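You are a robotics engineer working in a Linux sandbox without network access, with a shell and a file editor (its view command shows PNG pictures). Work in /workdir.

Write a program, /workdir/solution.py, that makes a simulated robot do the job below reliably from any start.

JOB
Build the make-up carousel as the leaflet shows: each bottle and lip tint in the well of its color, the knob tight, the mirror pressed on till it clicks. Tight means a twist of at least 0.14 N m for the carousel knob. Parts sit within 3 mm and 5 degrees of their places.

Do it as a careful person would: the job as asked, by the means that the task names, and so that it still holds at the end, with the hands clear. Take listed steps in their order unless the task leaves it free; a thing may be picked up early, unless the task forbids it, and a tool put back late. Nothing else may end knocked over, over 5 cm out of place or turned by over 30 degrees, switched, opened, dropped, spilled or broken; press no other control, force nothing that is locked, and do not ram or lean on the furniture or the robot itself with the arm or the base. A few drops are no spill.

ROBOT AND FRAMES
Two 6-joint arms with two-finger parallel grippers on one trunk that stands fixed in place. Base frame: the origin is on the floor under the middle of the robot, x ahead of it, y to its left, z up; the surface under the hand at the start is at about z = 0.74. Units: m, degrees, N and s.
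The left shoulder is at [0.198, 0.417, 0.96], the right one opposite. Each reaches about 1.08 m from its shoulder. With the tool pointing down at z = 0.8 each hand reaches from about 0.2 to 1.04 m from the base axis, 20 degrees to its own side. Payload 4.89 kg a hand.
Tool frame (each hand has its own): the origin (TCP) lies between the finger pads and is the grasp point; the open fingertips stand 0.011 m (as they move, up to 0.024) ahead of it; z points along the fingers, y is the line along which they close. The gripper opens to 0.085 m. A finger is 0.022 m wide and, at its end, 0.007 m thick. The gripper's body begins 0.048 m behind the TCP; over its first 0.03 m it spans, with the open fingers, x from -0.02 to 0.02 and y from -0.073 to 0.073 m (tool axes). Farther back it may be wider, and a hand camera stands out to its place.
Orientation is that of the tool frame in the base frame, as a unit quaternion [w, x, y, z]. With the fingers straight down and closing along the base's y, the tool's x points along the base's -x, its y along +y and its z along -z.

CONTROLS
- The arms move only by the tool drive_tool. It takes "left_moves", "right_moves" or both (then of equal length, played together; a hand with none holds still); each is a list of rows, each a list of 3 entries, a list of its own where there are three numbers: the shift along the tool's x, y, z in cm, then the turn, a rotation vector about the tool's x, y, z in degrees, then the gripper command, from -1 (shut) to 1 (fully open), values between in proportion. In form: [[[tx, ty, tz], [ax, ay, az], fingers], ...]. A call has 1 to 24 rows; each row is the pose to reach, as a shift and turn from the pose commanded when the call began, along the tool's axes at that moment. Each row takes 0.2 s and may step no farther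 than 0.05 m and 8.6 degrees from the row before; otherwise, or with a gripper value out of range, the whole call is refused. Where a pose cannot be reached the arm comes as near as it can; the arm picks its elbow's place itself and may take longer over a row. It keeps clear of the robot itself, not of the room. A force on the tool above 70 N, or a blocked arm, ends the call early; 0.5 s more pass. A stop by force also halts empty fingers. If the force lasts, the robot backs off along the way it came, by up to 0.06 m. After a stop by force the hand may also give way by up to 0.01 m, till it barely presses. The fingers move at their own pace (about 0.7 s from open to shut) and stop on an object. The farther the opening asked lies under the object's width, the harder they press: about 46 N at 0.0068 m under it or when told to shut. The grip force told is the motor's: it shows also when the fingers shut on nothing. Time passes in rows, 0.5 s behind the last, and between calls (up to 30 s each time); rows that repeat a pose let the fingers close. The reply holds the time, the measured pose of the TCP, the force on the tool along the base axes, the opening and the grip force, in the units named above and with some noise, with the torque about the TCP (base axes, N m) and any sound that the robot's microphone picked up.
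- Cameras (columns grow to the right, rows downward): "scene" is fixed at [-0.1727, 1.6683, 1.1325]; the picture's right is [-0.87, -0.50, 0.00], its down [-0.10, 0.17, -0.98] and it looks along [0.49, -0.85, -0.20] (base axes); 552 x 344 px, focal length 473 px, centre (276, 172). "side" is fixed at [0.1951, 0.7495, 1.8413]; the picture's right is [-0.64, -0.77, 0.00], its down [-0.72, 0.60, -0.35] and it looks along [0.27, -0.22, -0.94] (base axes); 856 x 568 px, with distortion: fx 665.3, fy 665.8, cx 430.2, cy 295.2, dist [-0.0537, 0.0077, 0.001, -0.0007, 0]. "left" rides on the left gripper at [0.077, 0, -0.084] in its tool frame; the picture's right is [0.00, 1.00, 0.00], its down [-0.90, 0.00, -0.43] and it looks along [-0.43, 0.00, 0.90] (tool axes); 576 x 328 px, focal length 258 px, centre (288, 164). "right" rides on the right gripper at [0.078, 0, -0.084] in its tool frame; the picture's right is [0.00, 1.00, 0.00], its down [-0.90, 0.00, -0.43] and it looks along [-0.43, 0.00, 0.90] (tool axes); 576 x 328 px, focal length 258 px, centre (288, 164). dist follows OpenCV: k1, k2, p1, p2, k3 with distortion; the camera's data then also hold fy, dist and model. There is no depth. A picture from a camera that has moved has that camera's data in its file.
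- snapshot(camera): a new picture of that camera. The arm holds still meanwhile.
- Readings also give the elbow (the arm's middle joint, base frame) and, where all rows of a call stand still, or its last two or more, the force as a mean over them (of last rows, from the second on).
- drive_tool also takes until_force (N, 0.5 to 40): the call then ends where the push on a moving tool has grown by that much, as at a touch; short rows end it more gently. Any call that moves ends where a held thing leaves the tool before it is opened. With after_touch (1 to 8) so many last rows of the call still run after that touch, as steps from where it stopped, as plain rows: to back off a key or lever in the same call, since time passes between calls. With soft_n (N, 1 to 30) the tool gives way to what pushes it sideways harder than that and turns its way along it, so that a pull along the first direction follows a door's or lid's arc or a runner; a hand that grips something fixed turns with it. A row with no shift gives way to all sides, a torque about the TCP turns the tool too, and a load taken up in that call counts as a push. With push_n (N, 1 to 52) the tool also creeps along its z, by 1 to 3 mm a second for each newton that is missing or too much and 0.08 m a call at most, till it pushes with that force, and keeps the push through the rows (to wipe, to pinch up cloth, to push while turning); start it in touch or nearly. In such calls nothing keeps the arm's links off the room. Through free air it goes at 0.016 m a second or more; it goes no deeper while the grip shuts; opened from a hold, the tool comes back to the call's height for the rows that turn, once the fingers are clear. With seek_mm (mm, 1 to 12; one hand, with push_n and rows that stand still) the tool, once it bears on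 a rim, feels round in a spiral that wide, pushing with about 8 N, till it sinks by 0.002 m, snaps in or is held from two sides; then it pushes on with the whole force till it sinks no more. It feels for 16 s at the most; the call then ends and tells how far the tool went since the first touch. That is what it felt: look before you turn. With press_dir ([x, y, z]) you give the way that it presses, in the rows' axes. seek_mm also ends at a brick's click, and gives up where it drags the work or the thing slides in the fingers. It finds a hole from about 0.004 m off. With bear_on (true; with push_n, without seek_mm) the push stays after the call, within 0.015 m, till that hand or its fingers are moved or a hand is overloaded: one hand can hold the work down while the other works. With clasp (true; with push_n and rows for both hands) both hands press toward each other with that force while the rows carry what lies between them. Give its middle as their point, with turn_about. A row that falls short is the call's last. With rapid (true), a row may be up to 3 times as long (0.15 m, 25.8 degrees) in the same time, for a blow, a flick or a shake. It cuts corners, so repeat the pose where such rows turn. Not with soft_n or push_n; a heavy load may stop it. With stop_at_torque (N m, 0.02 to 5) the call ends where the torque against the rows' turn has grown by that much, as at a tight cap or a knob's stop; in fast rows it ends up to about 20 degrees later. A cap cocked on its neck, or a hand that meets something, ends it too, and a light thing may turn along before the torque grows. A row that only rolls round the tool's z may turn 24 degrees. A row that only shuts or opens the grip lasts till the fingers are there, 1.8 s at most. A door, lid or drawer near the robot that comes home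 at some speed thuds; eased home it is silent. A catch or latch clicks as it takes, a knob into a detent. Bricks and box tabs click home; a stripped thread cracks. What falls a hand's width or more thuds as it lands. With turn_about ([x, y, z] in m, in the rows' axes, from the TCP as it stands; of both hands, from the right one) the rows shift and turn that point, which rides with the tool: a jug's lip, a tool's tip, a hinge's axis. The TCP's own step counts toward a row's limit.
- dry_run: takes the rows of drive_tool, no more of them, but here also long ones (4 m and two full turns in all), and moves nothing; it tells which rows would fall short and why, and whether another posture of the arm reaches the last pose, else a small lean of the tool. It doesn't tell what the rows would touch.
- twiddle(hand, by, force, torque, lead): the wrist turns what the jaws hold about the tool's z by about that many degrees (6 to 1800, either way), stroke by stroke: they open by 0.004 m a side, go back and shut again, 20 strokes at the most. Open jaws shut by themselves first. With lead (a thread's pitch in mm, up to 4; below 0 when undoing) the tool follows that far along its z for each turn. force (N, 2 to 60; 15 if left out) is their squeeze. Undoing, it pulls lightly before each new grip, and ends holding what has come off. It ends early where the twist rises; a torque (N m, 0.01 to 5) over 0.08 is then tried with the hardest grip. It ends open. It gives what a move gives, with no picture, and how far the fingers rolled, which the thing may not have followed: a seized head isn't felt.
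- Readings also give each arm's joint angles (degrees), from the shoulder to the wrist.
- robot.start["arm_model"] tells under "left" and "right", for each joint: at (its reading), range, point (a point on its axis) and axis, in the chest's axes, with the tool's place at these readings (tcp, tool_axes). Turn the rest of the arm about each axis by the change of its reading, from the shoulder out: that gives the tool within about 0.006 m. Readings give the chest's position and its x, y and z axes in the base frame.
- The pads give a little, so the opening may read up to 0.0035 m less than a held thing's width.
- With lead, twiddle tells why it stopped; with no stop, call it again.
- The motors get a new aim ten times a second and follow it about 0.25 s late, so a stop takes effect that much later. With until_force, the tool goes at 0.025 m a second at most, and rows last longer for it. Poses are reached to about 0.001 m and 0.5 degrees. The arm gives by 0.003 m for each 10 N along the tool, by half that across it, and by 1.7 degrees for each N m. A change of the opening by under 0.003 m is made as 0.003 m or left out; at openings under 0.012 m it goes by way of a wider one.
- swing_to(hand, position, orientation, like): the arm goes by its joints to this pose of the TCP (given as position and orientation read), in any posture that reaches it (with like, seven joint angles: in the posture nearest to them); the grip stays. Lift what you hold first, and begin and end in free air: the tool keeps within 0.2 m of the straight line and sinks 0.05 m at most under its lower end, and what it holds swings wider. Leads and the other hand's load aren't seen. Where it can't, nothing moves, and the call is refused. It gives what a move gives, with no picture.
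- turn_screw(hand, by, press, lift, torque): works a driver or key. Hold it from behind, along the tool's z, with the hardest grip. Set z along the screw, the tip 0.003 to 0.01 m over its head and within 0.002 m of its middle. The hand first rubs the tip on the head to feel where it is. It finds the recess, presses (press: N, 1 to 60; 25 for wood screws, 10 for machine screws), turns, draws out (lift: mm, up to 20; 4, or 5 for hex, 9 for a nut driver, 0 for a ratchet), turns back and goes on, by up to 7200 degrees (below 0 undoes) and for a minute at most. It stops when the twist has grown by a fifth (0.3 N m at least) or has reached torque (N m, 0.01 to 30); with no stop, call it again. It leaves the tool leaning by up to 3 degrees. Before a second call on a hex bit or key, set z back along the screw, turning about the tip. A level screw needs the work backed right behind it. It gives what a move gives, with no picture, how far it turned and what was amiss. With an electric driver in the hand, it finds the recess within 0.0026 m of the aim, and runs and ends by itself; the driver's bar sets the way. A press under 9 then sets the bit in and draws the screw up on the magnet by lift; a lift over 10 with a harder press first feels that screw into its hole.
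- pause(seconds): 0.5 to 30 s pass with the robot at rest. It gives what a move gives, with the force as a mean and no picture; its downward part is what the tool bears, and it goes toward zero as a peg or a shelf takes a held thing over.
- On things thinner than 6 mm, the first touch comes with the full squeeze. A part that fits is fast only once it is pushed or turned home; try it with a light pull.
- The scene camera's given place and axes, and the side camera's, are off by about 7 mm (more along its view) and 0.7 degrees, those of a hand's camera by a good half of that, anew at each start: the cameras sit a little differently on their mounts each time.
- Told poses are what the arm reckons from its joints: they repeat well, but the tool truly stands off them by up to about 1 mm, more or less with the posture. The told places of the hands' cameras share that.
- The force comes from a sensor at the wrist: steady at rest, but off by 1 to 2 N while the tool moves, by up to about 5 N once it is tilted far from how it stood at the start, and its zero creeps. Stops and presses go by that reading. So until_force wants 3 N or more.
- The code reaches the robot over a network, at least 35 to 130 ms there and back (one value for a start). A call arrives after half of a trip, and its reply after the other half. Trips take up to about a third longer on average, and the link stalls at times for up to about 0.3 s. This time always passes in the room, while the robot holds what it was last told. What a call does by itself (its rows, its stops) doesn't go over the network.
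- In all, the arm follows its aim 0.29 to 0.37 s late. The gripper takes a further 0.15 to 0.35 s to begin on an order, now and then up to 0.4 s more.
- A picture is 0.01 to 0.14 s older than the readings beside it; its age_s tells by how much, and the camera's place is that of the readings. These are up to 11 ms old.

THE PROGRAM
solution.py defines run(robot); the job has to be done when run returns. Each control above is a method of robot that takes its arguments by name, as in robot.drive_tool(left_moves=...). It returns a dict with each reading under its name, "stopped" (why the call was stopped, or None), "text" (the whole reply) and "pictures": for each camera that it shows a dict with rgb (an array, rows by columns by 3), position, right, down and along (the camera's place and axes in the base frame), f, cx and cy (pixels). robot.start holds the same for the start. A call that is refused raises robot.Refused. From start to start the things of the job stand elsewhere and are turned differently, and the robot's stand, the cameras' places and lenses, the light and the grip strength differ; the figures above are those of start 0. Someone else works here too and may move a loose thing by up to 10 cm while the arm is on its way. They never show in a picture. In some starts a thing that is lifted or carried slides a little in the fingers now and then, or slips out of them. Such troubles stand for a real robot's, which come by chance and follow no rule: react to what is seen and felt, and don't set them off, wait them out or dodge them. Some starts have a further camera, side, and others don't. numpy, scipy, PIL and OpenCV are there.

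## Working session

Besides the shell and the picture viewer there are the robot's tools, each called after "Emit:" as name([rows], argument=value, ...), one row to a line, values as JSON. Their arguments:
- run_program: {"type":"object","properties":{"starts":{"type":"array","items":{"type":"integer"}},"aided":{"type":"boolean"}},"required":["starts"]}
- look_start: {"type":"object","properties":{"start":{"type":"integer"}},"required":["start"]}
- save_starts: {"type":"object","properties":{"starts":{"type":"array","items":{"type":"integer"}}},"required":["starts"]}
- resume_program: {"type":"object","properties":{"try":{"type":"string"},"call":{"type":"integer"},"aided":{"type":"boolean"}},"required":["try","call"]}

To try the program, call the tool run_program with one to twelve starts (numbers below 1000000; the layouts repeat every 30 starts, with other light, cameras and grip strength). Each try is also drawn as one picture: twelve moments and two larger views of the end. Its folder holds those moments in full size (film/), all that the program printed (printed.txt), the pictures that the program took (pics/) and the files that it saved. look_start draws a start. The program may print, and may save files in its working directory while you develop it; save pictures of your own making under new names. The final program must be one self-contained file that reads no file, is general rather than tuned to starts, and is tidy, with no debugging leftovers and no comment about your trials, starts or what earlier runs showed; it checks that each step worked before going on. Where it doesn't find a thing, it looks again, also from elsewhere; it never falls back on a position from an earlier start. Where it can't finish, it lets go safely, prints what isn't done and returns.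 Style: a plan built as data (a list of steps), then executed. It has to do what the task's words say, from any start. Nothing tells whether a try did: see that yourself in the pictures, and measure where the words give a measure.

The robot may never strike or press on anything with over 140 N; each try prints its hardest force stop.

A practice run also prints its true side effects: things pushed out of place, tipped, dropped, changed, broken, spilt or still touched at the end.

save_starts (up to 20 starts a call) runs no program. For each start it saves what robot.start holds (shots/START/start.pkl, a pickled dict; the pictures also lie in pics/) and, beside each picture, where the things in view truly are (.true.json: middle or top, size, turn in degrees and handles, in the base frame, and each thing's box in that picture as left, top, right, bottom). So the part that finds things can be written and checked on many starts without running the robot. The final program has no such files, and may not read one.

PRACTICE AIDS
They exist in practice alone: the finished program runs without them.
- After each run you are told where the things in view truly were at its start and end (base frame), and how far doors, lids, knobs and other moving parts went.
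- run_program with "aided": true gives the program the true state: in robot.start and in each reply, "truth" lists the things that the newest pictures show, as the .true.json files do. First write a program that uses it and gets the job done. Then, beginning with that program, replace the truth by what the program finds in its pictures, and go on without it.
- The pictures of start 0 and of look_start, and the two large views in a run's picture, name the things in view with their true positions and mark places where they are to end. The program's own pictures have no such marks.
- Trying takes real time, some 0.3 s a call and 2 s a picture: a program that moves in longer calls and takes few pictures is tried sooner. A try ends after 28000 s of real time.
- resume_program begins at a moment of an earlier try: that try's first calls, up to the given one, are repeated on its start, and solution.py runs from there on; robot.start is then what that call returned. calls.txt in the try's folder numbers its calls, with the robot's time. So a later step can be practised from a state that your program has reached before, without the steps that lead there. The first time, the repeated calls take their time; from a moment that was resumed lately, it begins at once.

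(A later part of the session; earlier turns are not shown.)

View /workdir/pics/side2.png

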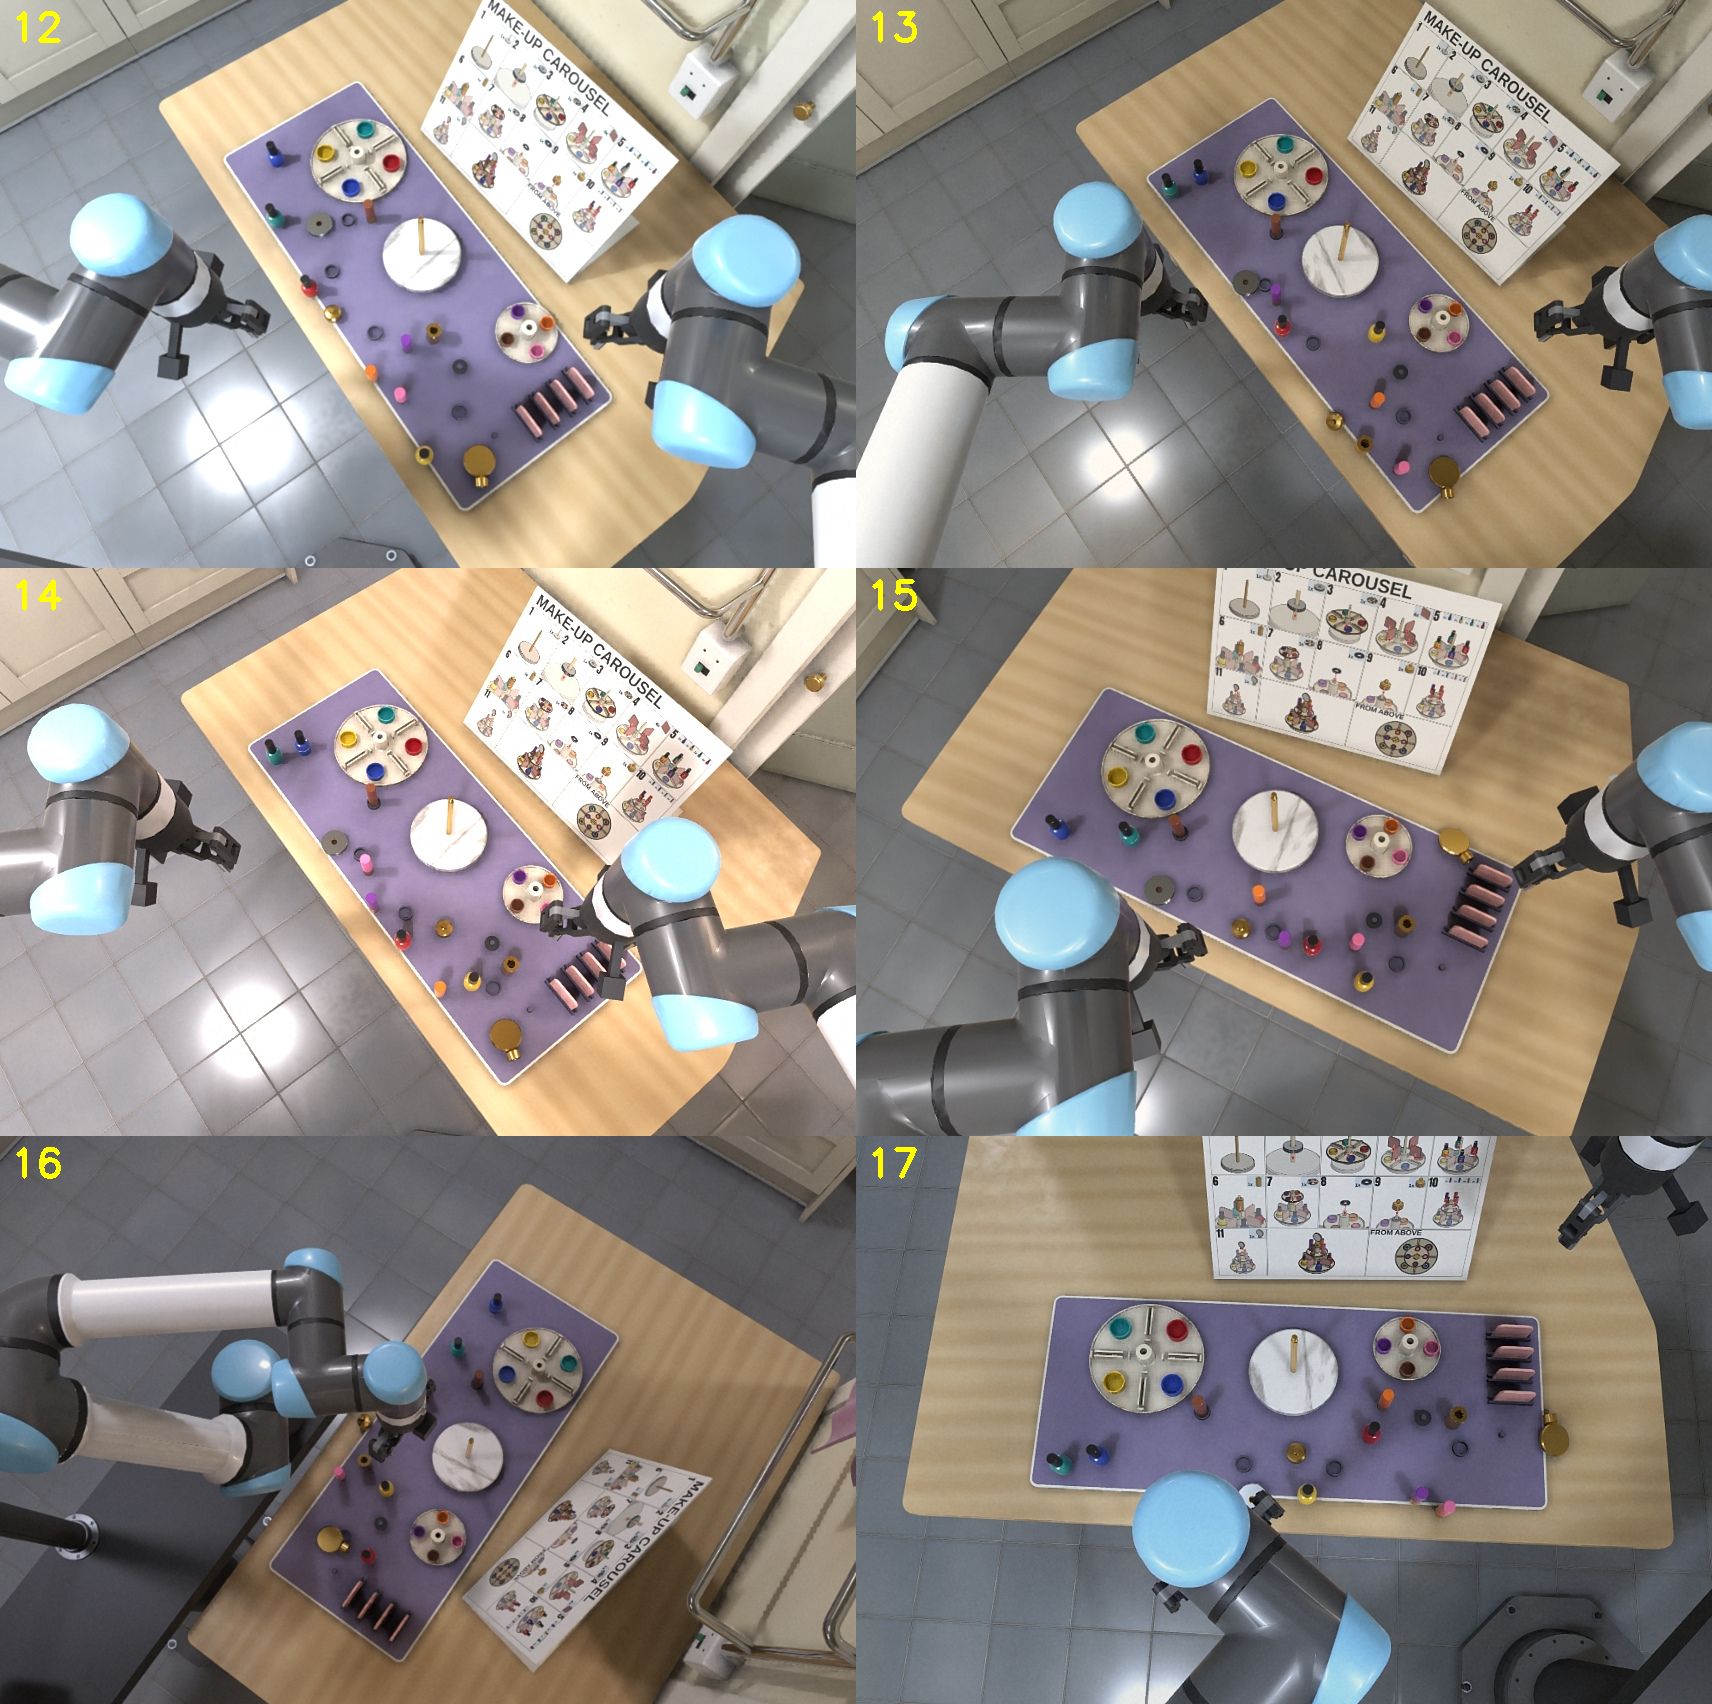

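View /workdir/pics/side3.png

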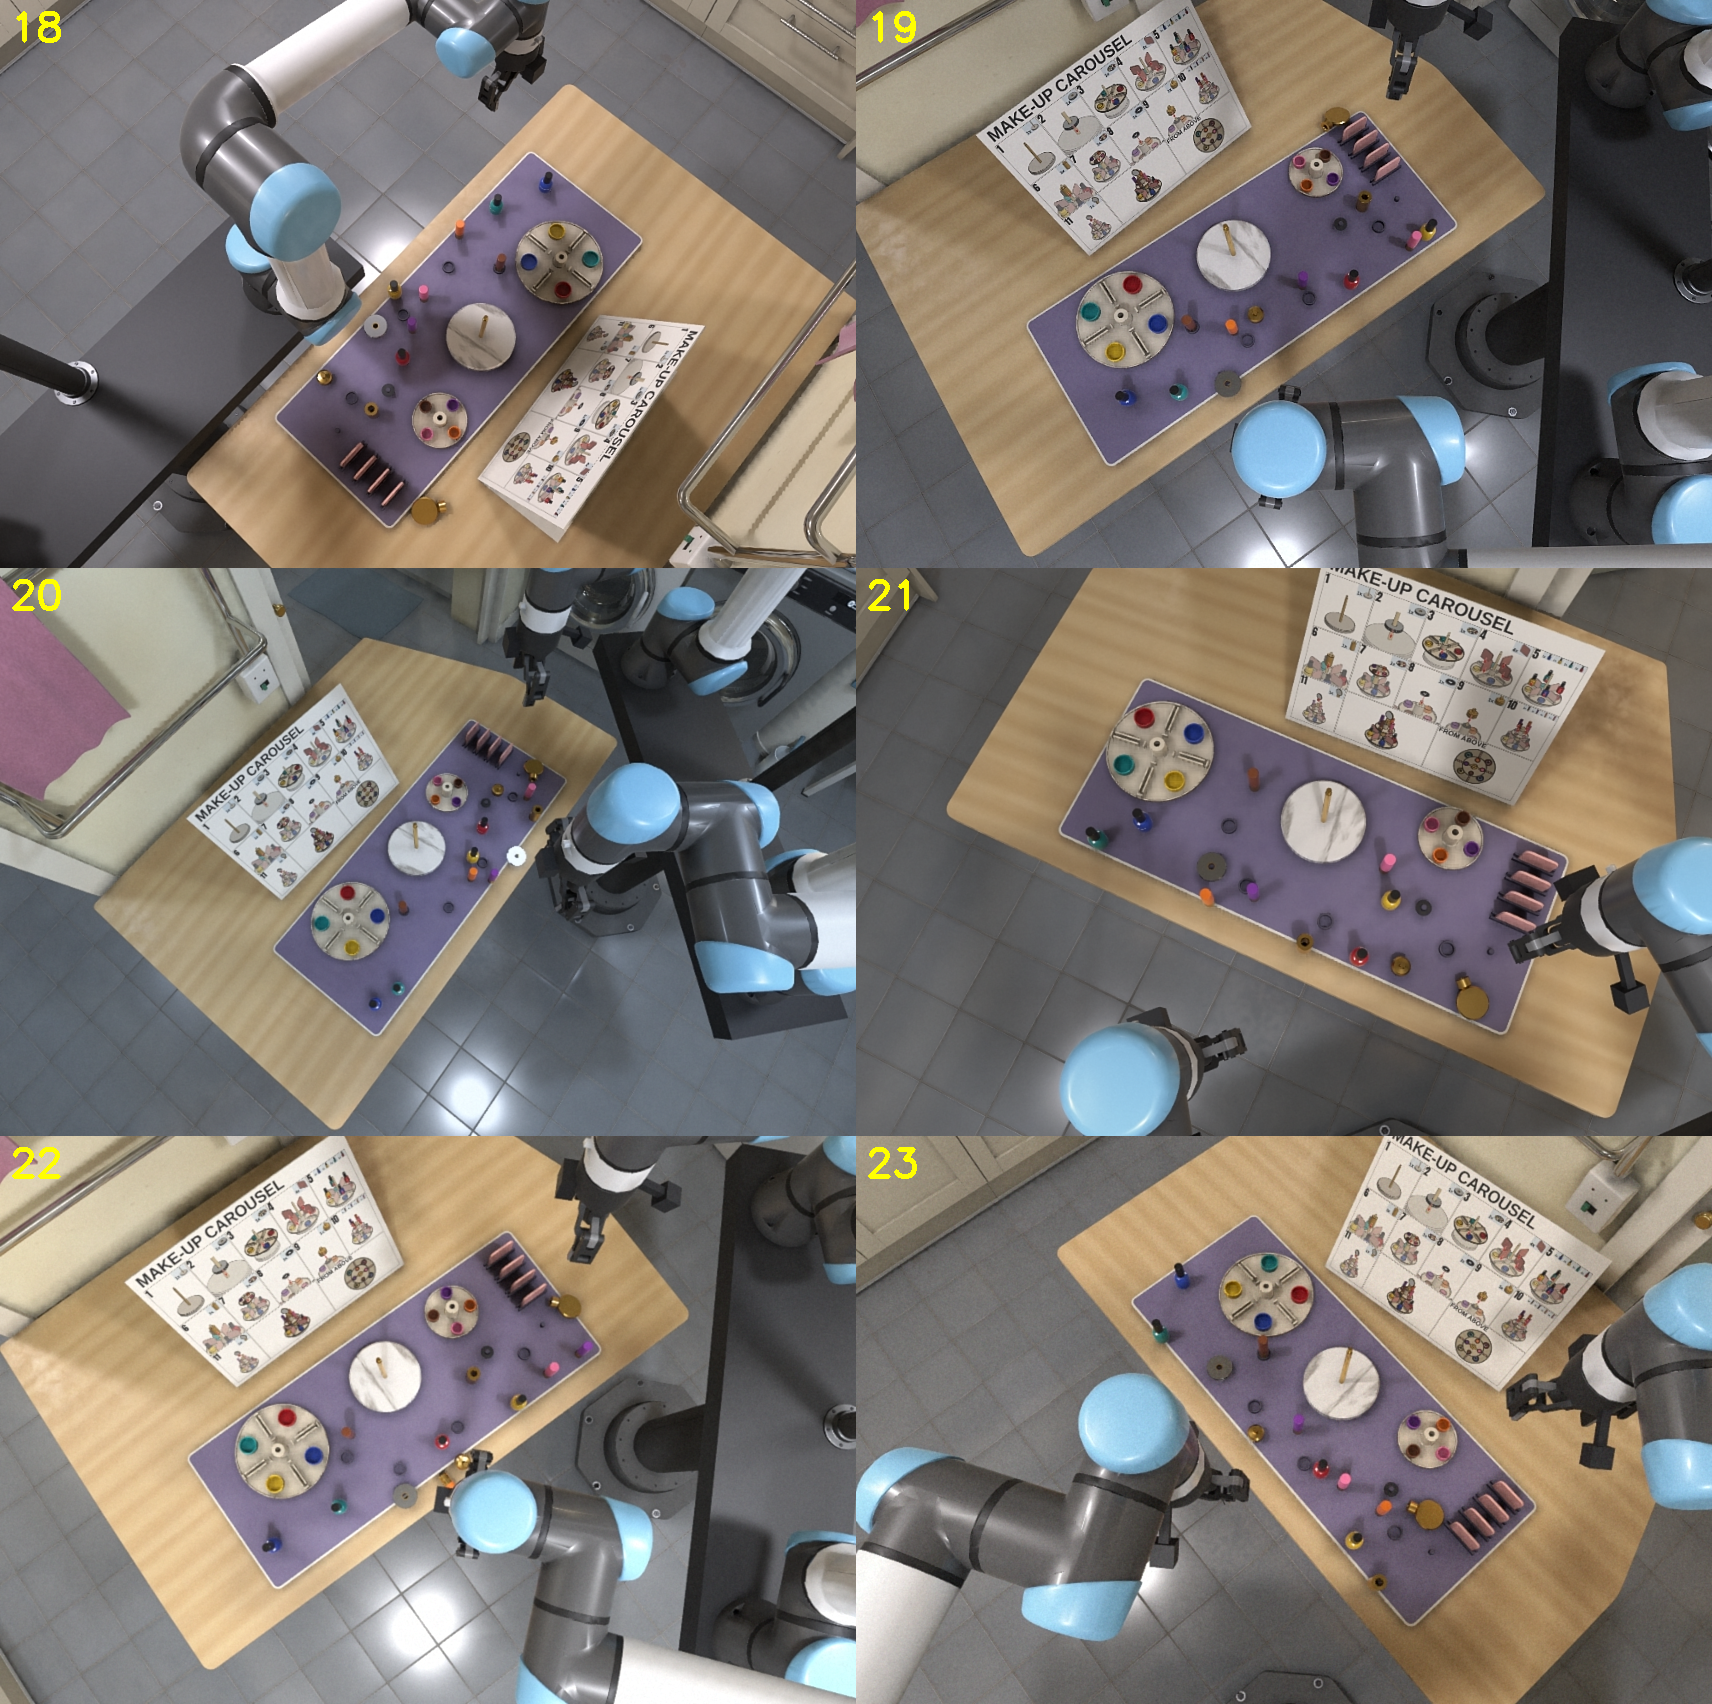

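View /workdir/pics/side4.png

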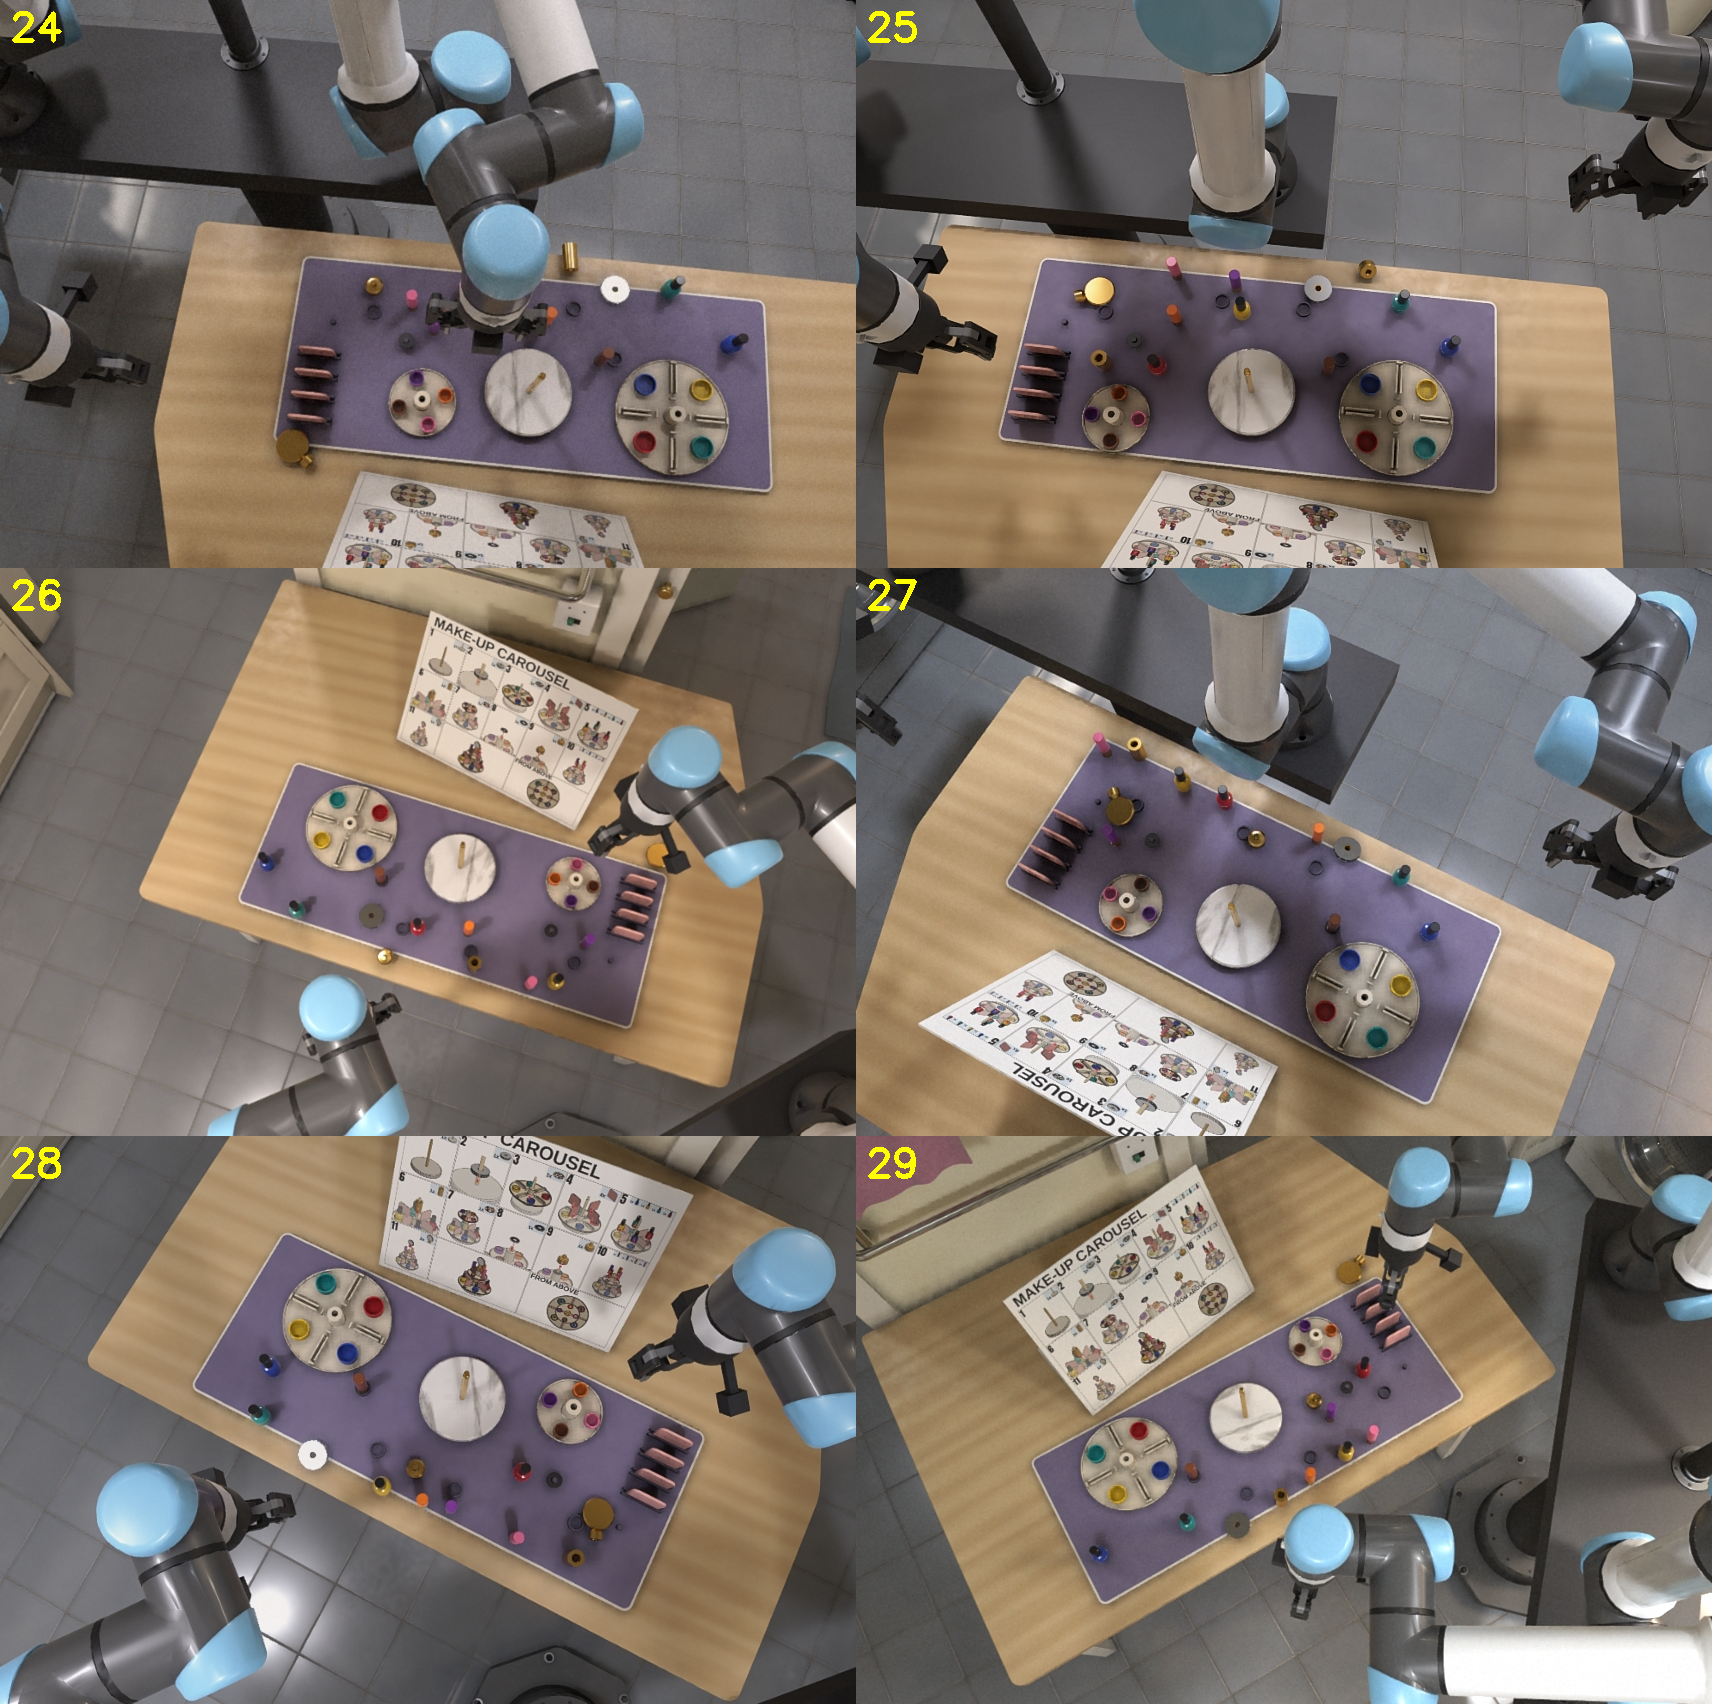

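```bash
mkdir -p /workdir/src /workdir/exp; cd /workdir; cat > src/base0.py <<'EOF'
import numpy as np, cv2, pickle, time
from scipy.spatial.transform import Rotation as Rot

def quat_mat(q): return Rot.from_quat([q[1],q[2],q[3],q[0]]).as_matrix()
def rotv(v): return Rot.from_rotvec(np.radians(v)).as_matrix()
def tool_axes(heading, lean=0.0):
    return rotv([0,0,heading]) @ np.diag([-1.,1.,-1.]) @ rotv([0,-lean,0])

class Hand:
    def __init__(s, robot, side, log):
        s.r, s.side, s.grip, s.log = robot, side, 1.0, log
        s.take(robot.start)
    def take(s, rep):
        s.rep = rep
        s.p = np.array(rep[s.side+'_position']); s.R = quat_mat(rep[s.side+'_orientation'])
        s.q = np.array(rep[s.side+'_joint angles']); s.w = rep[s.side+'_width']
        s.F = np.array(rep[s.side+'_contact_force']); s.T = np.array(rep[s.side+'_ft_torque'])
        return rep
    def rows(s, poses, **kw):
        rows=[[list(s.R.T@(p-s.p)*100), list(Rot.from_matrix(s.R.T@R).as_rotvec(degrees=True)), s.grip] for p,R in poses]
        rep = s.take(s.r.drive_tool(**{s.side+'_moves':rows}, **kw))
        if rep['stopped']: print('stopped:',rep['stopped'])
        return rep
    def go(s, p, R=None, step=0.04, turn=8.0, **kw):
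        p=np.array(p,float); R = s.R if R is None else R
        while True:
            v=Rot.from_matrix(s.R.T@R).as_rotvec(degrees=True)
            n=max(1,int(np.ceil(max(np.linalg.norm(p-s.p)/step, np.linalg.norm(v)/turn))))
            m=min(n,20)
            rep=s.rows([(s.p+(p-s.p)*k/n, s.R@rotv(v*k/n)) for k in range(1,m+1)], **kw)
            if m==n or rep['stopped']: return rep
    def jaws(s, w):
        s.grip=float(np.clip(w/0.085*2-1,-1,1)); return s.rows([(s.p,s.R)])
    def snap(s, tag='', cam=None):
        cam=cam or s.side
        rep=s.r.snapshot(camera=cam)
        if s.side+'_position' in rep: s.take(rep)
        pic=rep['pictures'][cam]
        s.log.append(dict(tag=tag,cam=cam,pic={k:pic[k] for k in pic},p=s.p,R=s.R,w=s.w,q=s.q,truth=rep.get('truth'),rep={k:v for k,v in rep.items() if k!='pictures'}))
        return pic
    def view(s, target, dist, heading, lean, tag=''):
        R=tool_axes(heading,lean)
        cam=np.array(target)-R@np.array([-0.43,0,0.903])*dist
        s.go(cam-R@np.array([0.077,0,-0.084]),R)
        return s.snap(tag)
EOF
cat > exp/e1.py <<'EOF'
def run(robot):
    import os
    print(os.getcwd(), os.listdir('.'), os.path.exists('/workdir/src'))
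    print(robot.start.keys()); print(robot.start.get('truth'))
    log=[]; L=Hand(robot,'left',log); Rr=Hand(robot,'right',log)
    t=time.time()
    rep=L.go(L.p+[0,0,0.02]); print(time.time()-t, rep.keys(), list(rep['pictures'])); print(rep['text'])
    t=time.time(); L.snap('a'); print(time.time()-t, log[-1]['rep'])
    Rr.go([0.35,-0.5,1.1])
    f=np.array([0.774,0.16,0.748]); u=np.array([-1,-1,0])/2**.5; v=np.array([1,-1,0])/2**.5
    P=lambda a,b,z=0: f+u*a+v*b+[0,0,z]
    L.go([0.6,0.25,1.08],tool_axes(-45,0))
    L.view(P(0,0.27,0.15),0.32,-45,30,'leaflet')
    L.view(P(-0.07,0.26,0.15),0.2,-45,30,'leaflet')
    L.view(P(0.07,0.26,0.15),0.2,-45,30,'leaflet')
    L.go([0.7,0.25,1.05],tool_axes(-45,0))
    L.view(P(-0.234,0.014,0.02),0.19,0,0,'large')
    L.view(P(-0.234,0.014,0.02),0.19,-30,20,'large')
    L.go([0.7,0.25,1.05],tool_axes(-45,0))
    L.view(P(0,0,0.16),0.14,-45,10,'post')
    L.go([0.6,0.1,1.05],tool_axes(-45,0))
    L.view(P(0.18,0.05,0.02),0.16,-45,-10,'small')
    L.view(P(0.18,0.05,0.02),0.16,-45,20,'small')
    L.view(P(0.27,0.05,0.02),0.17,-45,0,'mirror')
    L.view(P(0.27,0.05,0.02),0.17,-100,0,'mirror')
    L.view(P(0.24,-0.05,0.02),0.17,-45,20,'washer')
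    L.view(P(-0.05,-0.17,0.02),0.16,-45,20,'knob')
    L.view(P(-0.08,-0.18,0.02),0.16,-45,-20,'knob')
    L.go(L.p+[0,0,0.15])
    for l in log: print(l['tag'], l['p'], l['q'], [t['name'] for t in l['truth'] or []] if isinstance(l['truth'],list) else l['truth'])
    pickle.dump(log,open('log.pkl','wb'))
EOF
cat src/base0.py exp/e1.py > solution.py; python3 -c "
exec(open('src/base0.py').read()); print(tool_axes(0,30).round(2))"
```

```text
[[-0.87  0.    0.5 ]
 [ 0.    1.    0.  ]
 [-0.5   0.   -0.87]]
```

Emit:
run_program(starts=[1], aided=true)

```text
start 1: the program ran to its end; ended at 46 s after 34 calls; force stops 0; side effects: none; picture: runs/004_start1/film.png
truly, at the start (base frame, m): carousel foot middle [0.774, 0.16, 0.829], turned -135.0 degrees; turntable bearing middle [0.735, 0.388, 0.752], turned -163.0 degrees; large carousel tier middle [0.95, 0.315, 0.765], turned -135.0 degrees; carousel divider middle [0.509, -0.064, 0.773], turned -135.0 degrees; carousel divider middle [0.535, -0.089, 0.773], turned -135.0 degrees; carousel divider middle [0.56, -0.115, 0.773], turned -135.0 degrees; carousel divider middle [0.585, -0.14, 0.773], turned -135.0 degrees; red nail lacquer middle [0.675, 0.244, 0.779], turned 154.0 degrees; teal nail lacquer middle [0.887, 0.516, 0.779], turned 167.0 degrees; yellow nail lacquer middle [0.716, 0.283, 0.779], turned -133.0 degrees; blue nail lacquer middle [0.876, 0.439, 0.779], turned -135.0 degrees; carousel spacer middle [0.561, 0.006, 0.771], turned -160.0 degrees; small carousel tier middle [0.682, -0.003, 0.767], turned -135.0 degrees; pink lip tint middle [0.387, 0.017, 0.781], turned 138.0 degrees; orange lip tint middle [0.615, 0.273, 0.781], turned 146.0 degrees; purple lip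 tint middle [0.438, 0.074, 0.781], turned -111.0 degrees
truly, at the end (base frame, m): carousel foot middle [0.774, 0.16, 0.829], turned -135.0 degrees; turntable bearing middle [0.735, 0.388, 0.752], turned -163.0 degrees; large carousel tier middle [0.95, 0.315, 0.765], turned -135.0 degrees; carousel divider middle [0.509, -0.064, 0.773], turned -135.0 degrees; carousel divider middle [0.535, -0.089, 0.773], turned -135.0 degrees; carousel divider middle [0.56, -0.115, 0.773], turned -135.0 degrees; carousel divider middle [0.585, -0.14, 0.773], turned -135.0 degrees; red nail lacquer middle [0.675, 0.244, 0.779], turned 154.0 degrees; teal nail lacquer middle [0.887, 0.516, 0.779], turned 167.0 degrees; yellow nail lacquer middle [0.716, 0.283, 0.779], turned -133.0 degrees; blue nail lacquer middle [0.876, 0.439, 0.779], turned -135.0 degrees; carousel spacer middle [0.561, 0.006, 0.771], turned -160.0 degrees; small carousel tier middle [0.682, -0.003, 0.767], turned -135.0 degrees; pink lip tint middle [0.387, 0.017, 0.781], turned 138.0 degrees; orange lip tint middle [0.615, 0.273, 0.781], turned 146.0 degrees; purple lip tint middle [0.438, 0.074, 0.781], turned -111.0 degrees
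ail lacquer', 'carousel spacer', 'small carousel tier', 'pink lip tint', 'orange lip tint', 'purple lip tint']
small [0.6727 0.0069 0.8278] [ 21.   38.5   0.   94.9 151.8  82.3 -22.8] ['carousel foot', 'turntable bearing', 'large carousel tier', 'carousel divider', 'carousel divider', 'carousel divider', 'carousel divider', 'red nail lacquer', 'teal nail lacquer', 'yellow nail lacquer', 'blue nail lacquer', 'carousel spacer', 'small carousel tier', 'pink lip tint', 'orange lip tint', 'purple lip tint']
mirror [ 0.6207 -0.0691  0.8386] [ 30.7  42.9   0.   76.3 119.3  90.  -14.3] ['carousel foot', 'turntable bearing', 'large carousel tier', 'carousel divider', 'carousel divider', 'carousel divider', 'carousel divider', 'red nail lacquer', 'teal nail lacquer', 'yellow nail lacquer', 'blue nail lacquer', 'carousel spacer', 'small carousel tier', 'pink lip tint', 'orange lip tint', 'purple lip tint']
mirror [ 0.6186 -0.0701  0.8361] [ 30.8  43.    0.   76.4 119.3  89.8 -69.4] ['carousel foot', 'turntable bearing', 'large carousel tier', 'carousel divider', 'carousel divider', 'carousel divider', 'carousel divider', 'red nail lacquer', 'teal nail lacquer', 'yellow nail lacquer', 'blue nail lacquer', 'carousel spacer', 'small carousel tier', 'pink lip tint', 'orange lip tint', 'purple lip tint']
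washer [0.5538 0.04   0.8353] [ 22.1  26.4   0.  115.7 160.7  82.3 -21.4] ['carousel foot', 'turntable bearing', 'large carousel tier', 'carousel divider', 'carousel divider', 'carousel divider', 'carousel divider', 'red nail lacquer', 'teal nail lacquer', 'yellow nail lacquer', 'blue nail lacquer', 'carousel spacer', 'small carousel tier', 'pink lip tint', 'orange lip tint', 'purple lip tint']
knob [0.6812 0.3247 0.8286] [-10.   27.7   0.  112.4 152.1  73.7 -53.3] ['carousel foot', 'turntable bearing', 'large carousel tier', 'carousel divider', 'carousel divider', 'carousel divider', 'carousel divider', 'red nail lacquer', 'teal nail lacquer', 'yellow nail lacquer', 'blue nail lacquer', 'carousel spacer', 'small carousel tier', 'pink lip tint', 'orange lip tint', 'purple lip tint']
knob [0.7226 0.3233 0.8222] [  1.8  42.9   0.   77.1 105.1 103.9 -41.3] ['carousel foot', 'turntable bearing', 'large carousel tier', 'carousel divider', 'carousel divider', 'carousel divider', 'carousel divider', 'red nail lacquer', 'teal nail lacquer', 'yellow nail lacquer', 'blue nail lacquer', 'carousel spacer', 'small carousel tier', 'pink lip tint', 'orange lip tint', 'purple lip tint']
```

```bash
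cd /workdir; ls -la runs/004_start1 runs/004_start1/* | head -70; cut -c1-400 runs/004_start1/printed.txt | head -40; head runs/004_start1/calls.txt
```

```text
-rw-r--r-- 1 agent agent     673 Jan  1  1970 runs/004_start1/calls.txt
-rw-r--r-- 1 agent agent 1382711 Jan  1  1970 runs/004_start1/film.png
-rw-r--r-- 1 agent agent 7977892 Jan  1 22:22 runs/004_start1/log.pkl
-rw-r--r-- 1 agent agent   12145 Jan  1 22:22 runs/004_start1/printed.txt
-rw-r--r-- 1 agent agent    3852 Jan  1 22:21 runs/004_start1/solution.py

runs/004_start1:
total 9180
drwxr-xr-x 4 agent agent    4096 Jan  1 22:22 .
drwxr-xr-x 4 agent agent    4096 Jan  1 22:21 ..
-rw-r--r-- 1 agent agent     673 Jan  1  1970 calls.txt
drwxr-xr-x 2 agent agent    4096 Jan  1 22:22 film
-rw-r--r-- 1 agent agent 1382711 Jan  1  1970 film.png
-rw-r--r-- 1 agent agent 7977892 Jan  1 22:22 log.pkl
drwxr-xr-x 2 agent agent    4096 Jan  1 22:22 pics
-rw-r--r-- 1 agent agent   12145 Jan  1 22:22 printed.txt
-rw-r--r-- 1 agent agent    3852 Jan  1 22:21 solution.py

runs/004_start1/film:
total 2744
drwxr-xr-x 2 agent agent   4096 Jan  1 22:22 .
drwxr-xr-x 4 agent agent   4096 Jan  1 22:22 ..
-rw-r--r-- 1 agent agent 331873 Jan  1  1970 00_0s.png
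-rw-r--r-- 1 agent agent 216769 Jan  1  1970 01_8s.png
-rw-r--r-- 1 agent agent 216769 Jan  1  1970 02_8s.png
-rw-r--r-- 1 agent agent 214021 Jan  1  1970 03_14s.png
-rw-r--r-- 1 agent agent 224364 Jan  1  1970 04_20s.png
-rw-r--r-- 1 agent agent 216588 Jan  1  1970 05_26s.png
-rw-r--r-- 1 agent agent 216588 Jan  1  1970 06_26s.png
-rw-r--r-- 1 agent agent 213686 Jan  1  1970 07_32s.png
-rw-r--r-- 1 agent agent 215429 Jan  1  1970 08_37s.png
-rw-r--r-- 1 agent agent 221868 Jan  1  1970 09_42s.png
-rw-r--r-- 1 agent agent 221868 Jan  1  1970 10_42s.png
-rw-r--r-- 1 agent agent 269230 Jan  1  1970 11_46s.png

runs/004_start1/pics:
total 5608
drwxr-xr-x 2 agent agent   4096 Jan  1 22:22 .
drwxr-xr-x 4 agent agent   4096 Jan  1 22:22 ..
-rw-r--r-- 1 agent agent    197 Jan  1  1970 000_left.json
-rw-r--r-- 1 agent agent 297342 Jan  1  1970 000_left.png
-rw-r--r-- 1 agent agent    193 Jan  1  1970 000_right.json
-rw-r--r-- 1 agent agent 298929 Jan  1  1970 000_right.png
-rw-r--r-- 1 agent agent    198 Jan  1  1970 000_scene.json
-rw-r--r-- 1 agent agent 299867 Jan  1  1970 000_scene.png
-rw-r--r-- 1 agent agent    274 Jan  1  1970 000_side.json
-rw-r--r-- 1 agent agent 689273 Jan  1  1970 000_side.png
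-rw-r--r-- 1 agent agent    197 Jan  1  1970 002_left.json
-rw-r--r-- 1 agent agent 297669 Jan  1  1970 002_left.png
-rw-r--r-- 1 agent agent    197 Jan  1  1970 007_left.json
-rw-r--r-- 1 agent agent 304960 Jan  1  1970 007_left.png
-rw-r--r-- 1 agent agent    198 Jan  1  1970 009_left.json
-rw-r--r-- 1 agent agent 304628 Jan  1  1970 009_left.png
-rw-r--r-- 1 agent agent    199 Jan  1  1970 012_left.json
-rw-r--r-- 1 agent agent 302513 Jan  1  1970 012_left.png
-rw-r--r-- 1 agent agent    194 Jan  1  1970 016_left.json
-rw-r--r-- 1 agent agent 292383 Jan  1  1970 016_left.png
-rw-r--r-- 1 agent agent    200 Jan  1  1970 018_left.json
-rw-r--r-- 1 agent agent 291503 Jan  1  1970 018_left.png
-rw-r--r-- 1 agent agent    199 Jan  1  1970 022_left.json
-rw-r--r-- 1 agent agent 295044 Jan  1  1970 022_left.png
-rw-r--r-- 1 agent agent    199 Jan  1  1970 026_left.json
-rw-r--r-- 1 agent agent 276930 Jan  1  1970 026_left.png
-rw-r--r-- 1 agent agent    197 Jan  1  1970 028_left.json
-rw-r--r-- 1 agent agent 282344 Jan  1  1970 028_left.png
-rw-r--r-- 1 agent agent    200 Jan  1  1970 030_left.json
-rw-r--r-- 1 agent agent 279227 Jan  1  1970 030_left.png
-rw-r--r-- 1 agent agent    202 Jan  1  1970 033_left.json
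-rw-r--r-- 1 agent agent 283174 Jan  1  1970 033_left.png
-rw-r--r-- 1 agent agent    199 Jan  1  1970 035_left.json
/workdir/runs/004_start1 ['.link', 'solution.py', 'printed.txt', 'pics'] True
dict_keys(['stopped', 'text', 'time_s', 'left_position', 'left_orientation', 'left_contact_force', 'left_ft_torque', 'left_width', 'left_grip_force', 'left_joint angles', 'left_elbow', 'right_position', 'right_orientation', 'right_contact_force', 'right_ft_torque', 'right_width', 'right_grip_force', 'right_joint angles', 'right_elbow', 'chest position', 'chest axes', 'truth', 'pictures', 'arm_mode
[{'name': 'carousel foot', 'centre': [0.774, 0.16, 0.829], 'size': [0.14, 0.14, 0.162], 'yaw': -135.0, 'tilt': 0, 'foot_top_z': [0.748, 0.909]}, {'name': 'turntable bearing', 'centre': [0.735, 0.388, 0.752], 'size': [0.048, 0.048, 0.009], 'yaw': -163.0, 'tilt': 0, 'foot_top_z': [0.748, 0.757]}, {'name': 'large carousel tier', 'centre': [0.95, 0.315, 0.765], 'size': [0.184, 0.184, 0.034], 'yaw': -1
1.0402376651763916 dict_keys(['stopped', 'text', 'time_s', 'left_position', 'left_orientation', 'left_contact_force', 'left_ft_torque', 'left_width', 'left_grip_force', 'left_joint angles', 'left_elbow', 'right_position', 'right_orientation', 'right_contact_force', 'right_ft_torque', 'right_width', 'right_grip_force', 'right_joint angles', 'right_elbow', "left joints allow a turn about the tool's 
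time_s: 1.6
left_position: [0.5509, 0.4828, 1.0493]
left_orientation: [0.0, 0.001, 1.0, 0.0]
left_contact_force: [0.0, 0.2, -0.4]
left_ft_torque: [-0.03, 0.0, -0.02]
left_width: 0.0851
left_grip_force: 0.1
left_joint angles: [-23.0, -0.6, 0.0, 104.4, 103.8, 90.0, -23.1]
left_elbow: [0.059, 0.4119, 1.385]
right_position: [0.5576, -0.0583, 1.0086]
right_orientation: [0.0, 0.0, 1.0, 0.001]
right_contact_force: [-0.1, -0.1, 0.1]
right_ft_torque: [0.02, -0.01, 0.01]
right_width: 0.0851
right_grip_force: 0.2
right_joint angles: [23.4, 17.2, 0.0, 89.9, 107.2, 89.9, 23.4]
right_elbow: [0.173, -0.3639, 1.3662]
left joints allow a turn about the tool's z of: [150.0, -190.0]
chest position: [0.0001, 0.0, 0.96]
chest axes: [[1.0, 0.0, 0.0], [0.0, 1.0, 0.0], [0.0, 0.0, 1.0]]
0.38648557662963867 {'stopped': None, 'text': 'taken', 'taken': '', 'truth': [{'name': 'carousel foot', 'centre': [0.774, 0.16, 0.829], 'size': [0.14, 0.14, 0.162], 'yaw': -135.0, 'tilt': 0, 'foot_top_z': [0.748, 0.909]}, {'name': 'turntable bearing', 'centre': [0.735, 0.388, 0.752], 'size': [0.048, 0.048, 0.009], 'yaw': -163.0, 'tilt': 0, 'foot_top_z': [0.748, 0.757]}, {'name': 'large carousel ti
a [0.5509 0.4828 1.0493] [-23.   -0.6   0.  104.4 103.8  90.  -23.1] ['carousel foot', 'turntable bearing', 'large carousel tier', 'carousel divider', 'carousel divider', 'carousel divider', 'carousel divider', 'red nail lacquer', 'teal nail lacquer', 'yellow nail lacquer', 'blue nail lacquer', 'carousel spacer', 'small carousel tier', 'pink lip tint', 'orange lip tint', 'purple lip tint']
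leaflet [0.8552 0.0796 1.0453] [  9.6  39.    0.   62.4 126.5  73.4 -31.7] ['carousel foot', 'turntable bearing', 'large carousel tier', 'carousel divider', 'carousel divider', 'carousel divider', 'carousel divider', 'red nail lacquer', 'teal nail lacquer', 'yellow nail lacquer', 'blue nail lacquer', 'carousel spacer', 'small carousel tier', 'pink lip tint', 'orange lip tint', 'purple lip tint']
leaflet [0.9683 0.0651 0.978 ] [  9.2  61.4   0.   31.2 117.7  73.  -32. ] ['carousel foot', 'turntable bearing', 'large carousel tier', 'carousel divider', 'carousel divider', 'carousel divider', 'carousel divider', 'red nail lacquer', 'teal nail lacquer', 'yellow nail lacquer', 'blue nail lacquer', 'carousel spacer', 'small carousel tier', 'pink lip tint', 'orange lip tint', 'purple lip tint']
leaflet [ 0.8692 -0.0339  0.9771] [ 17.5  50.8   0.   52.2 130.2  76.7 -24.3] ['carousel foot', 'turntable bearing', 'large carousel tier', 'carousel divider', 'carousel divider', 'carousel divider', 'carousel divider', 'red nail lacquer', 'teal nail lacquer', 'yellow nail lacquer', 'blue nail lacquer', 'carousel spacer', 'small carousel tier', 'pink lip tint', 'orange lip tint', 'purple lip tint'
large [0.9444 0.3152 0.8565] [-1.8 66.5  0.  28.  94.6 90.2 -1.8] ['carousel foot', 'turntable bearing', 'large carousel tier', 'carousel divider', 'carousel divider', 'carousel divider', 'carousel divider', 'red nail lacquer', 'teal nail lacquer', 'yellow nail lacquer', 'blue nail lacquer', 'carousel spacer', 'small carousel tier', 'pink lip tint', 'orange lip tint', 'purple lip tint']
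large [0.9196 0.3329 0.847 ] [ -6.6  51.5   0.   65.6 133.4  77.8 -34.8] ['carousel foot', 'turntable bearing', 'large carousel tier', 'carousel divider', 'carousel divider', 'carousel divider', 'carousel divider', 'red nail lacquer', 'teal nail lacquer', 'yellow nail lacquer', 'blue nail lacquer', 'carousel spacer', 'small carousel tier', 'pink lip tint', 'orange lip tint', 'purple lip tint']
post [0.7804 0.1533 0.9526] [  8.4  35.8   0.   73.1 116.8  84.2 -36.2] ['carousel foot', 'turntable bearing', 'large carousel tier', 'carousel divider', 'carousel divider', 'carousel divider', 'carousel divider', 'red nail lacquer', 'teal nail lacquer', 'yellow nail lacquer', 'blue nail lacquer', 'carousel spacer', 'small carousel tier', 'pink lip tint', 'orange lip tint', 'purple lip tint']
small [ 0.6944 -0.0165  0.8258] [ 25.5  52.2   0.   58.6 101.2  93.1 -19.3] ['carousel foot', 'turntable bearing', 'large carousel tier', 'carousel divider', 'carousel divider', 'carousel divider', 'carousel divider', 'red nail lacquer', 'teal nail lacquer', 'yellow nail lacquer', 'blue nail lacquer', 'carousel spacer', 'small carousel tier', 'pink lip tint', 'orange lip tint', 'purple lip tint']
small [0.6727 0.0069 0.8278] [ 21.   38.5   0.   94.9 151.8  82.3 -22.8] ['carousel foot', 'turntable bearing', 'large carousel tier', 'carousel divider', 'carousel divider', 'carousel divider', 'carousel divider', 'red nail lacquer', 'teal nail lacquer', 'yellow nail lacquer', 'blue nail lacquer', 'carousel spacer', 'small carousel tier', 'pink lip tint', 'orange lip tint', 'purple lip tint']
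mirror [ 0.6207 -0.0691  0.8386] [ 30.7  42.9   0.   76.3 119.3  90.  -14.3] ['carousel foot', 'turntable bearing', 'large carousel tier', 'carousel divider', 'carousel divider', 'carousel divider', 'carousel divider', 'red nail lacquer', 'teal nail lacquer', 'yellow nail lacquer', 'blue nail lacquer', 'carousel spacer', 'small carousel tier', 'pink lip tint', 'orange lip tint', 'purple lip tint']
mirror [ 0.6186 -0.0701  0.8361] [ 30.8  43.    0.   76.4 119.3  89.8 -69.4] ['carousel foot', 'turntable bearing', 'large carousel tier', 'carousel divider', 'carousel divider', 'carousel divider', 'carousel divider', 'red nail lacquer', 'teal nail lacquer', 'yellow nail lacquer', 'blue nail lacquer', 'carousel spacer', 'small carousel tier', 'pink lip tint', 'orange lip tint', 'purple lip tint']
washer [0.5538 0.04   0.8353] [ 22.1  26.4   0.  115.7 160.7  82.3 -21.4] ['carousel foot', 'turntable bearing', 'large carousel tier', 'carousel divider', 'carousel divider', 'carousel divider', 'carousel divider', 'red nail lacquer', 'teal nail lacquer', 'yellow nail lacquer', 'blue nail lacquer', 'carousel spacer', 'small carousel tier', 'pink lip tint', 'orange lip tint', 'purple lip tint']
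knob [0.6812 0.3247 0.8286] [-10.   27.7   0.  112.4 152.1  73.7 -53.3] ['carousel foot', 'turntable bearing', 'large carousel tier', 'carousel divider', 'carousel divider', 'carousel divider', 'carousel divider', 'red nail lacquer', 'teal nail lacquer', 'yellow nail lacquer', 'blue nail lacquer', 'carousel spacer', 'small carousel tier', 'pink lip tint', 'orange lip tint', 'purple lip tint']
knob [0.7226 0.3233 0.8222] [  1.8  42.9   0.   77.1 105.1 103.9 -41.3] ['carousel foot', 'turntable bearing', 'large carousel tier', 'carousel divider', 'carousel divider', 'carousel divider', 'carousel divider', 'red nail lacquer', 'teal nail lacquer', 'yellow nail lacquer', 'blue nail lacquer', 'carousel spacer', 'small carousel tier', 'pink lip tint', 'orange lip tint', 'purple lip tint']
1 1.6 s drive_tool
2 1.7 s snapshot
3 5.0 s drive_tool
4 7.8 s drive_tool
5 10.3 s drive_tool
6 10.4 s snapshot
7 11.9 s drive_tool
8 12.0 s snapshot
9 13.6 s drive_tool
10 13.7 s snapshot
```

```bash
cd /workdir; cat > exp/show.py <<'EOF'
import pickle, sys, cv2, numpy as np
def sheet(ims, cols, out, scale=1.0):
    h=max(i.shape[0] for i in ims); w=max(i.shape[1] for i in ims)
    ims=[cv2.copyMakeBorder(i,0,h-i.shape[0],0,w-i.shape[1],0) for i in ims]
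    while len(ims)%cols: ims.append(np.zeros_like(ims[0]))
    s=np.vstack([np.hstack(ims[i:i+cols]) for i in range(0,len(ims),cols)])
    if scale!=1: s=cv2.resize(s,None,fx=scale,fy=scale,interpolation=cv2.INTER_CUBIC if scale>1 else cv2.INTER_AREA)
    cv2.imwrite(out,s)
if __name__=='__main__':
    log=pickle.load(open(sys.argv[1]+'/log.pkl','rb'))
    idx=eval(sys.argv[2]); cols=int(sys.argv[3]); sc=float(sys.argv[4])
    ims=[]
    for i in idx:
        im=log[i]['pic']['rgb'][:,:,::-1].copy()
        if len(sys.argv)>5:
            x0,y0,x1,y1=eval(sys.argv[5]); im=im[y0:y1,x0:x1].copy()
        im=cv2.resize(im,None,fx=sc,fy=sc,interpolation=cv2.INTER_CUBIC if sc>1 else cv2.INTER_AREA)
        cv2.putText(im,f"{i} {log[i]['tag']}",(3,14),0,0.5,(0,255,255),1); ims.append(im)
    sheet(ims,cols,'pics/s.png')
EOF
python3 exp/show.py runs/004_start1 "[2,3]" 1 2.2; cp pics/s.png pics/a.png; python3 exp/show.py runs/004_start1 "range(4,14)" 3 1.5 "(110,20,466,280)"
```

```text
(no output)
```

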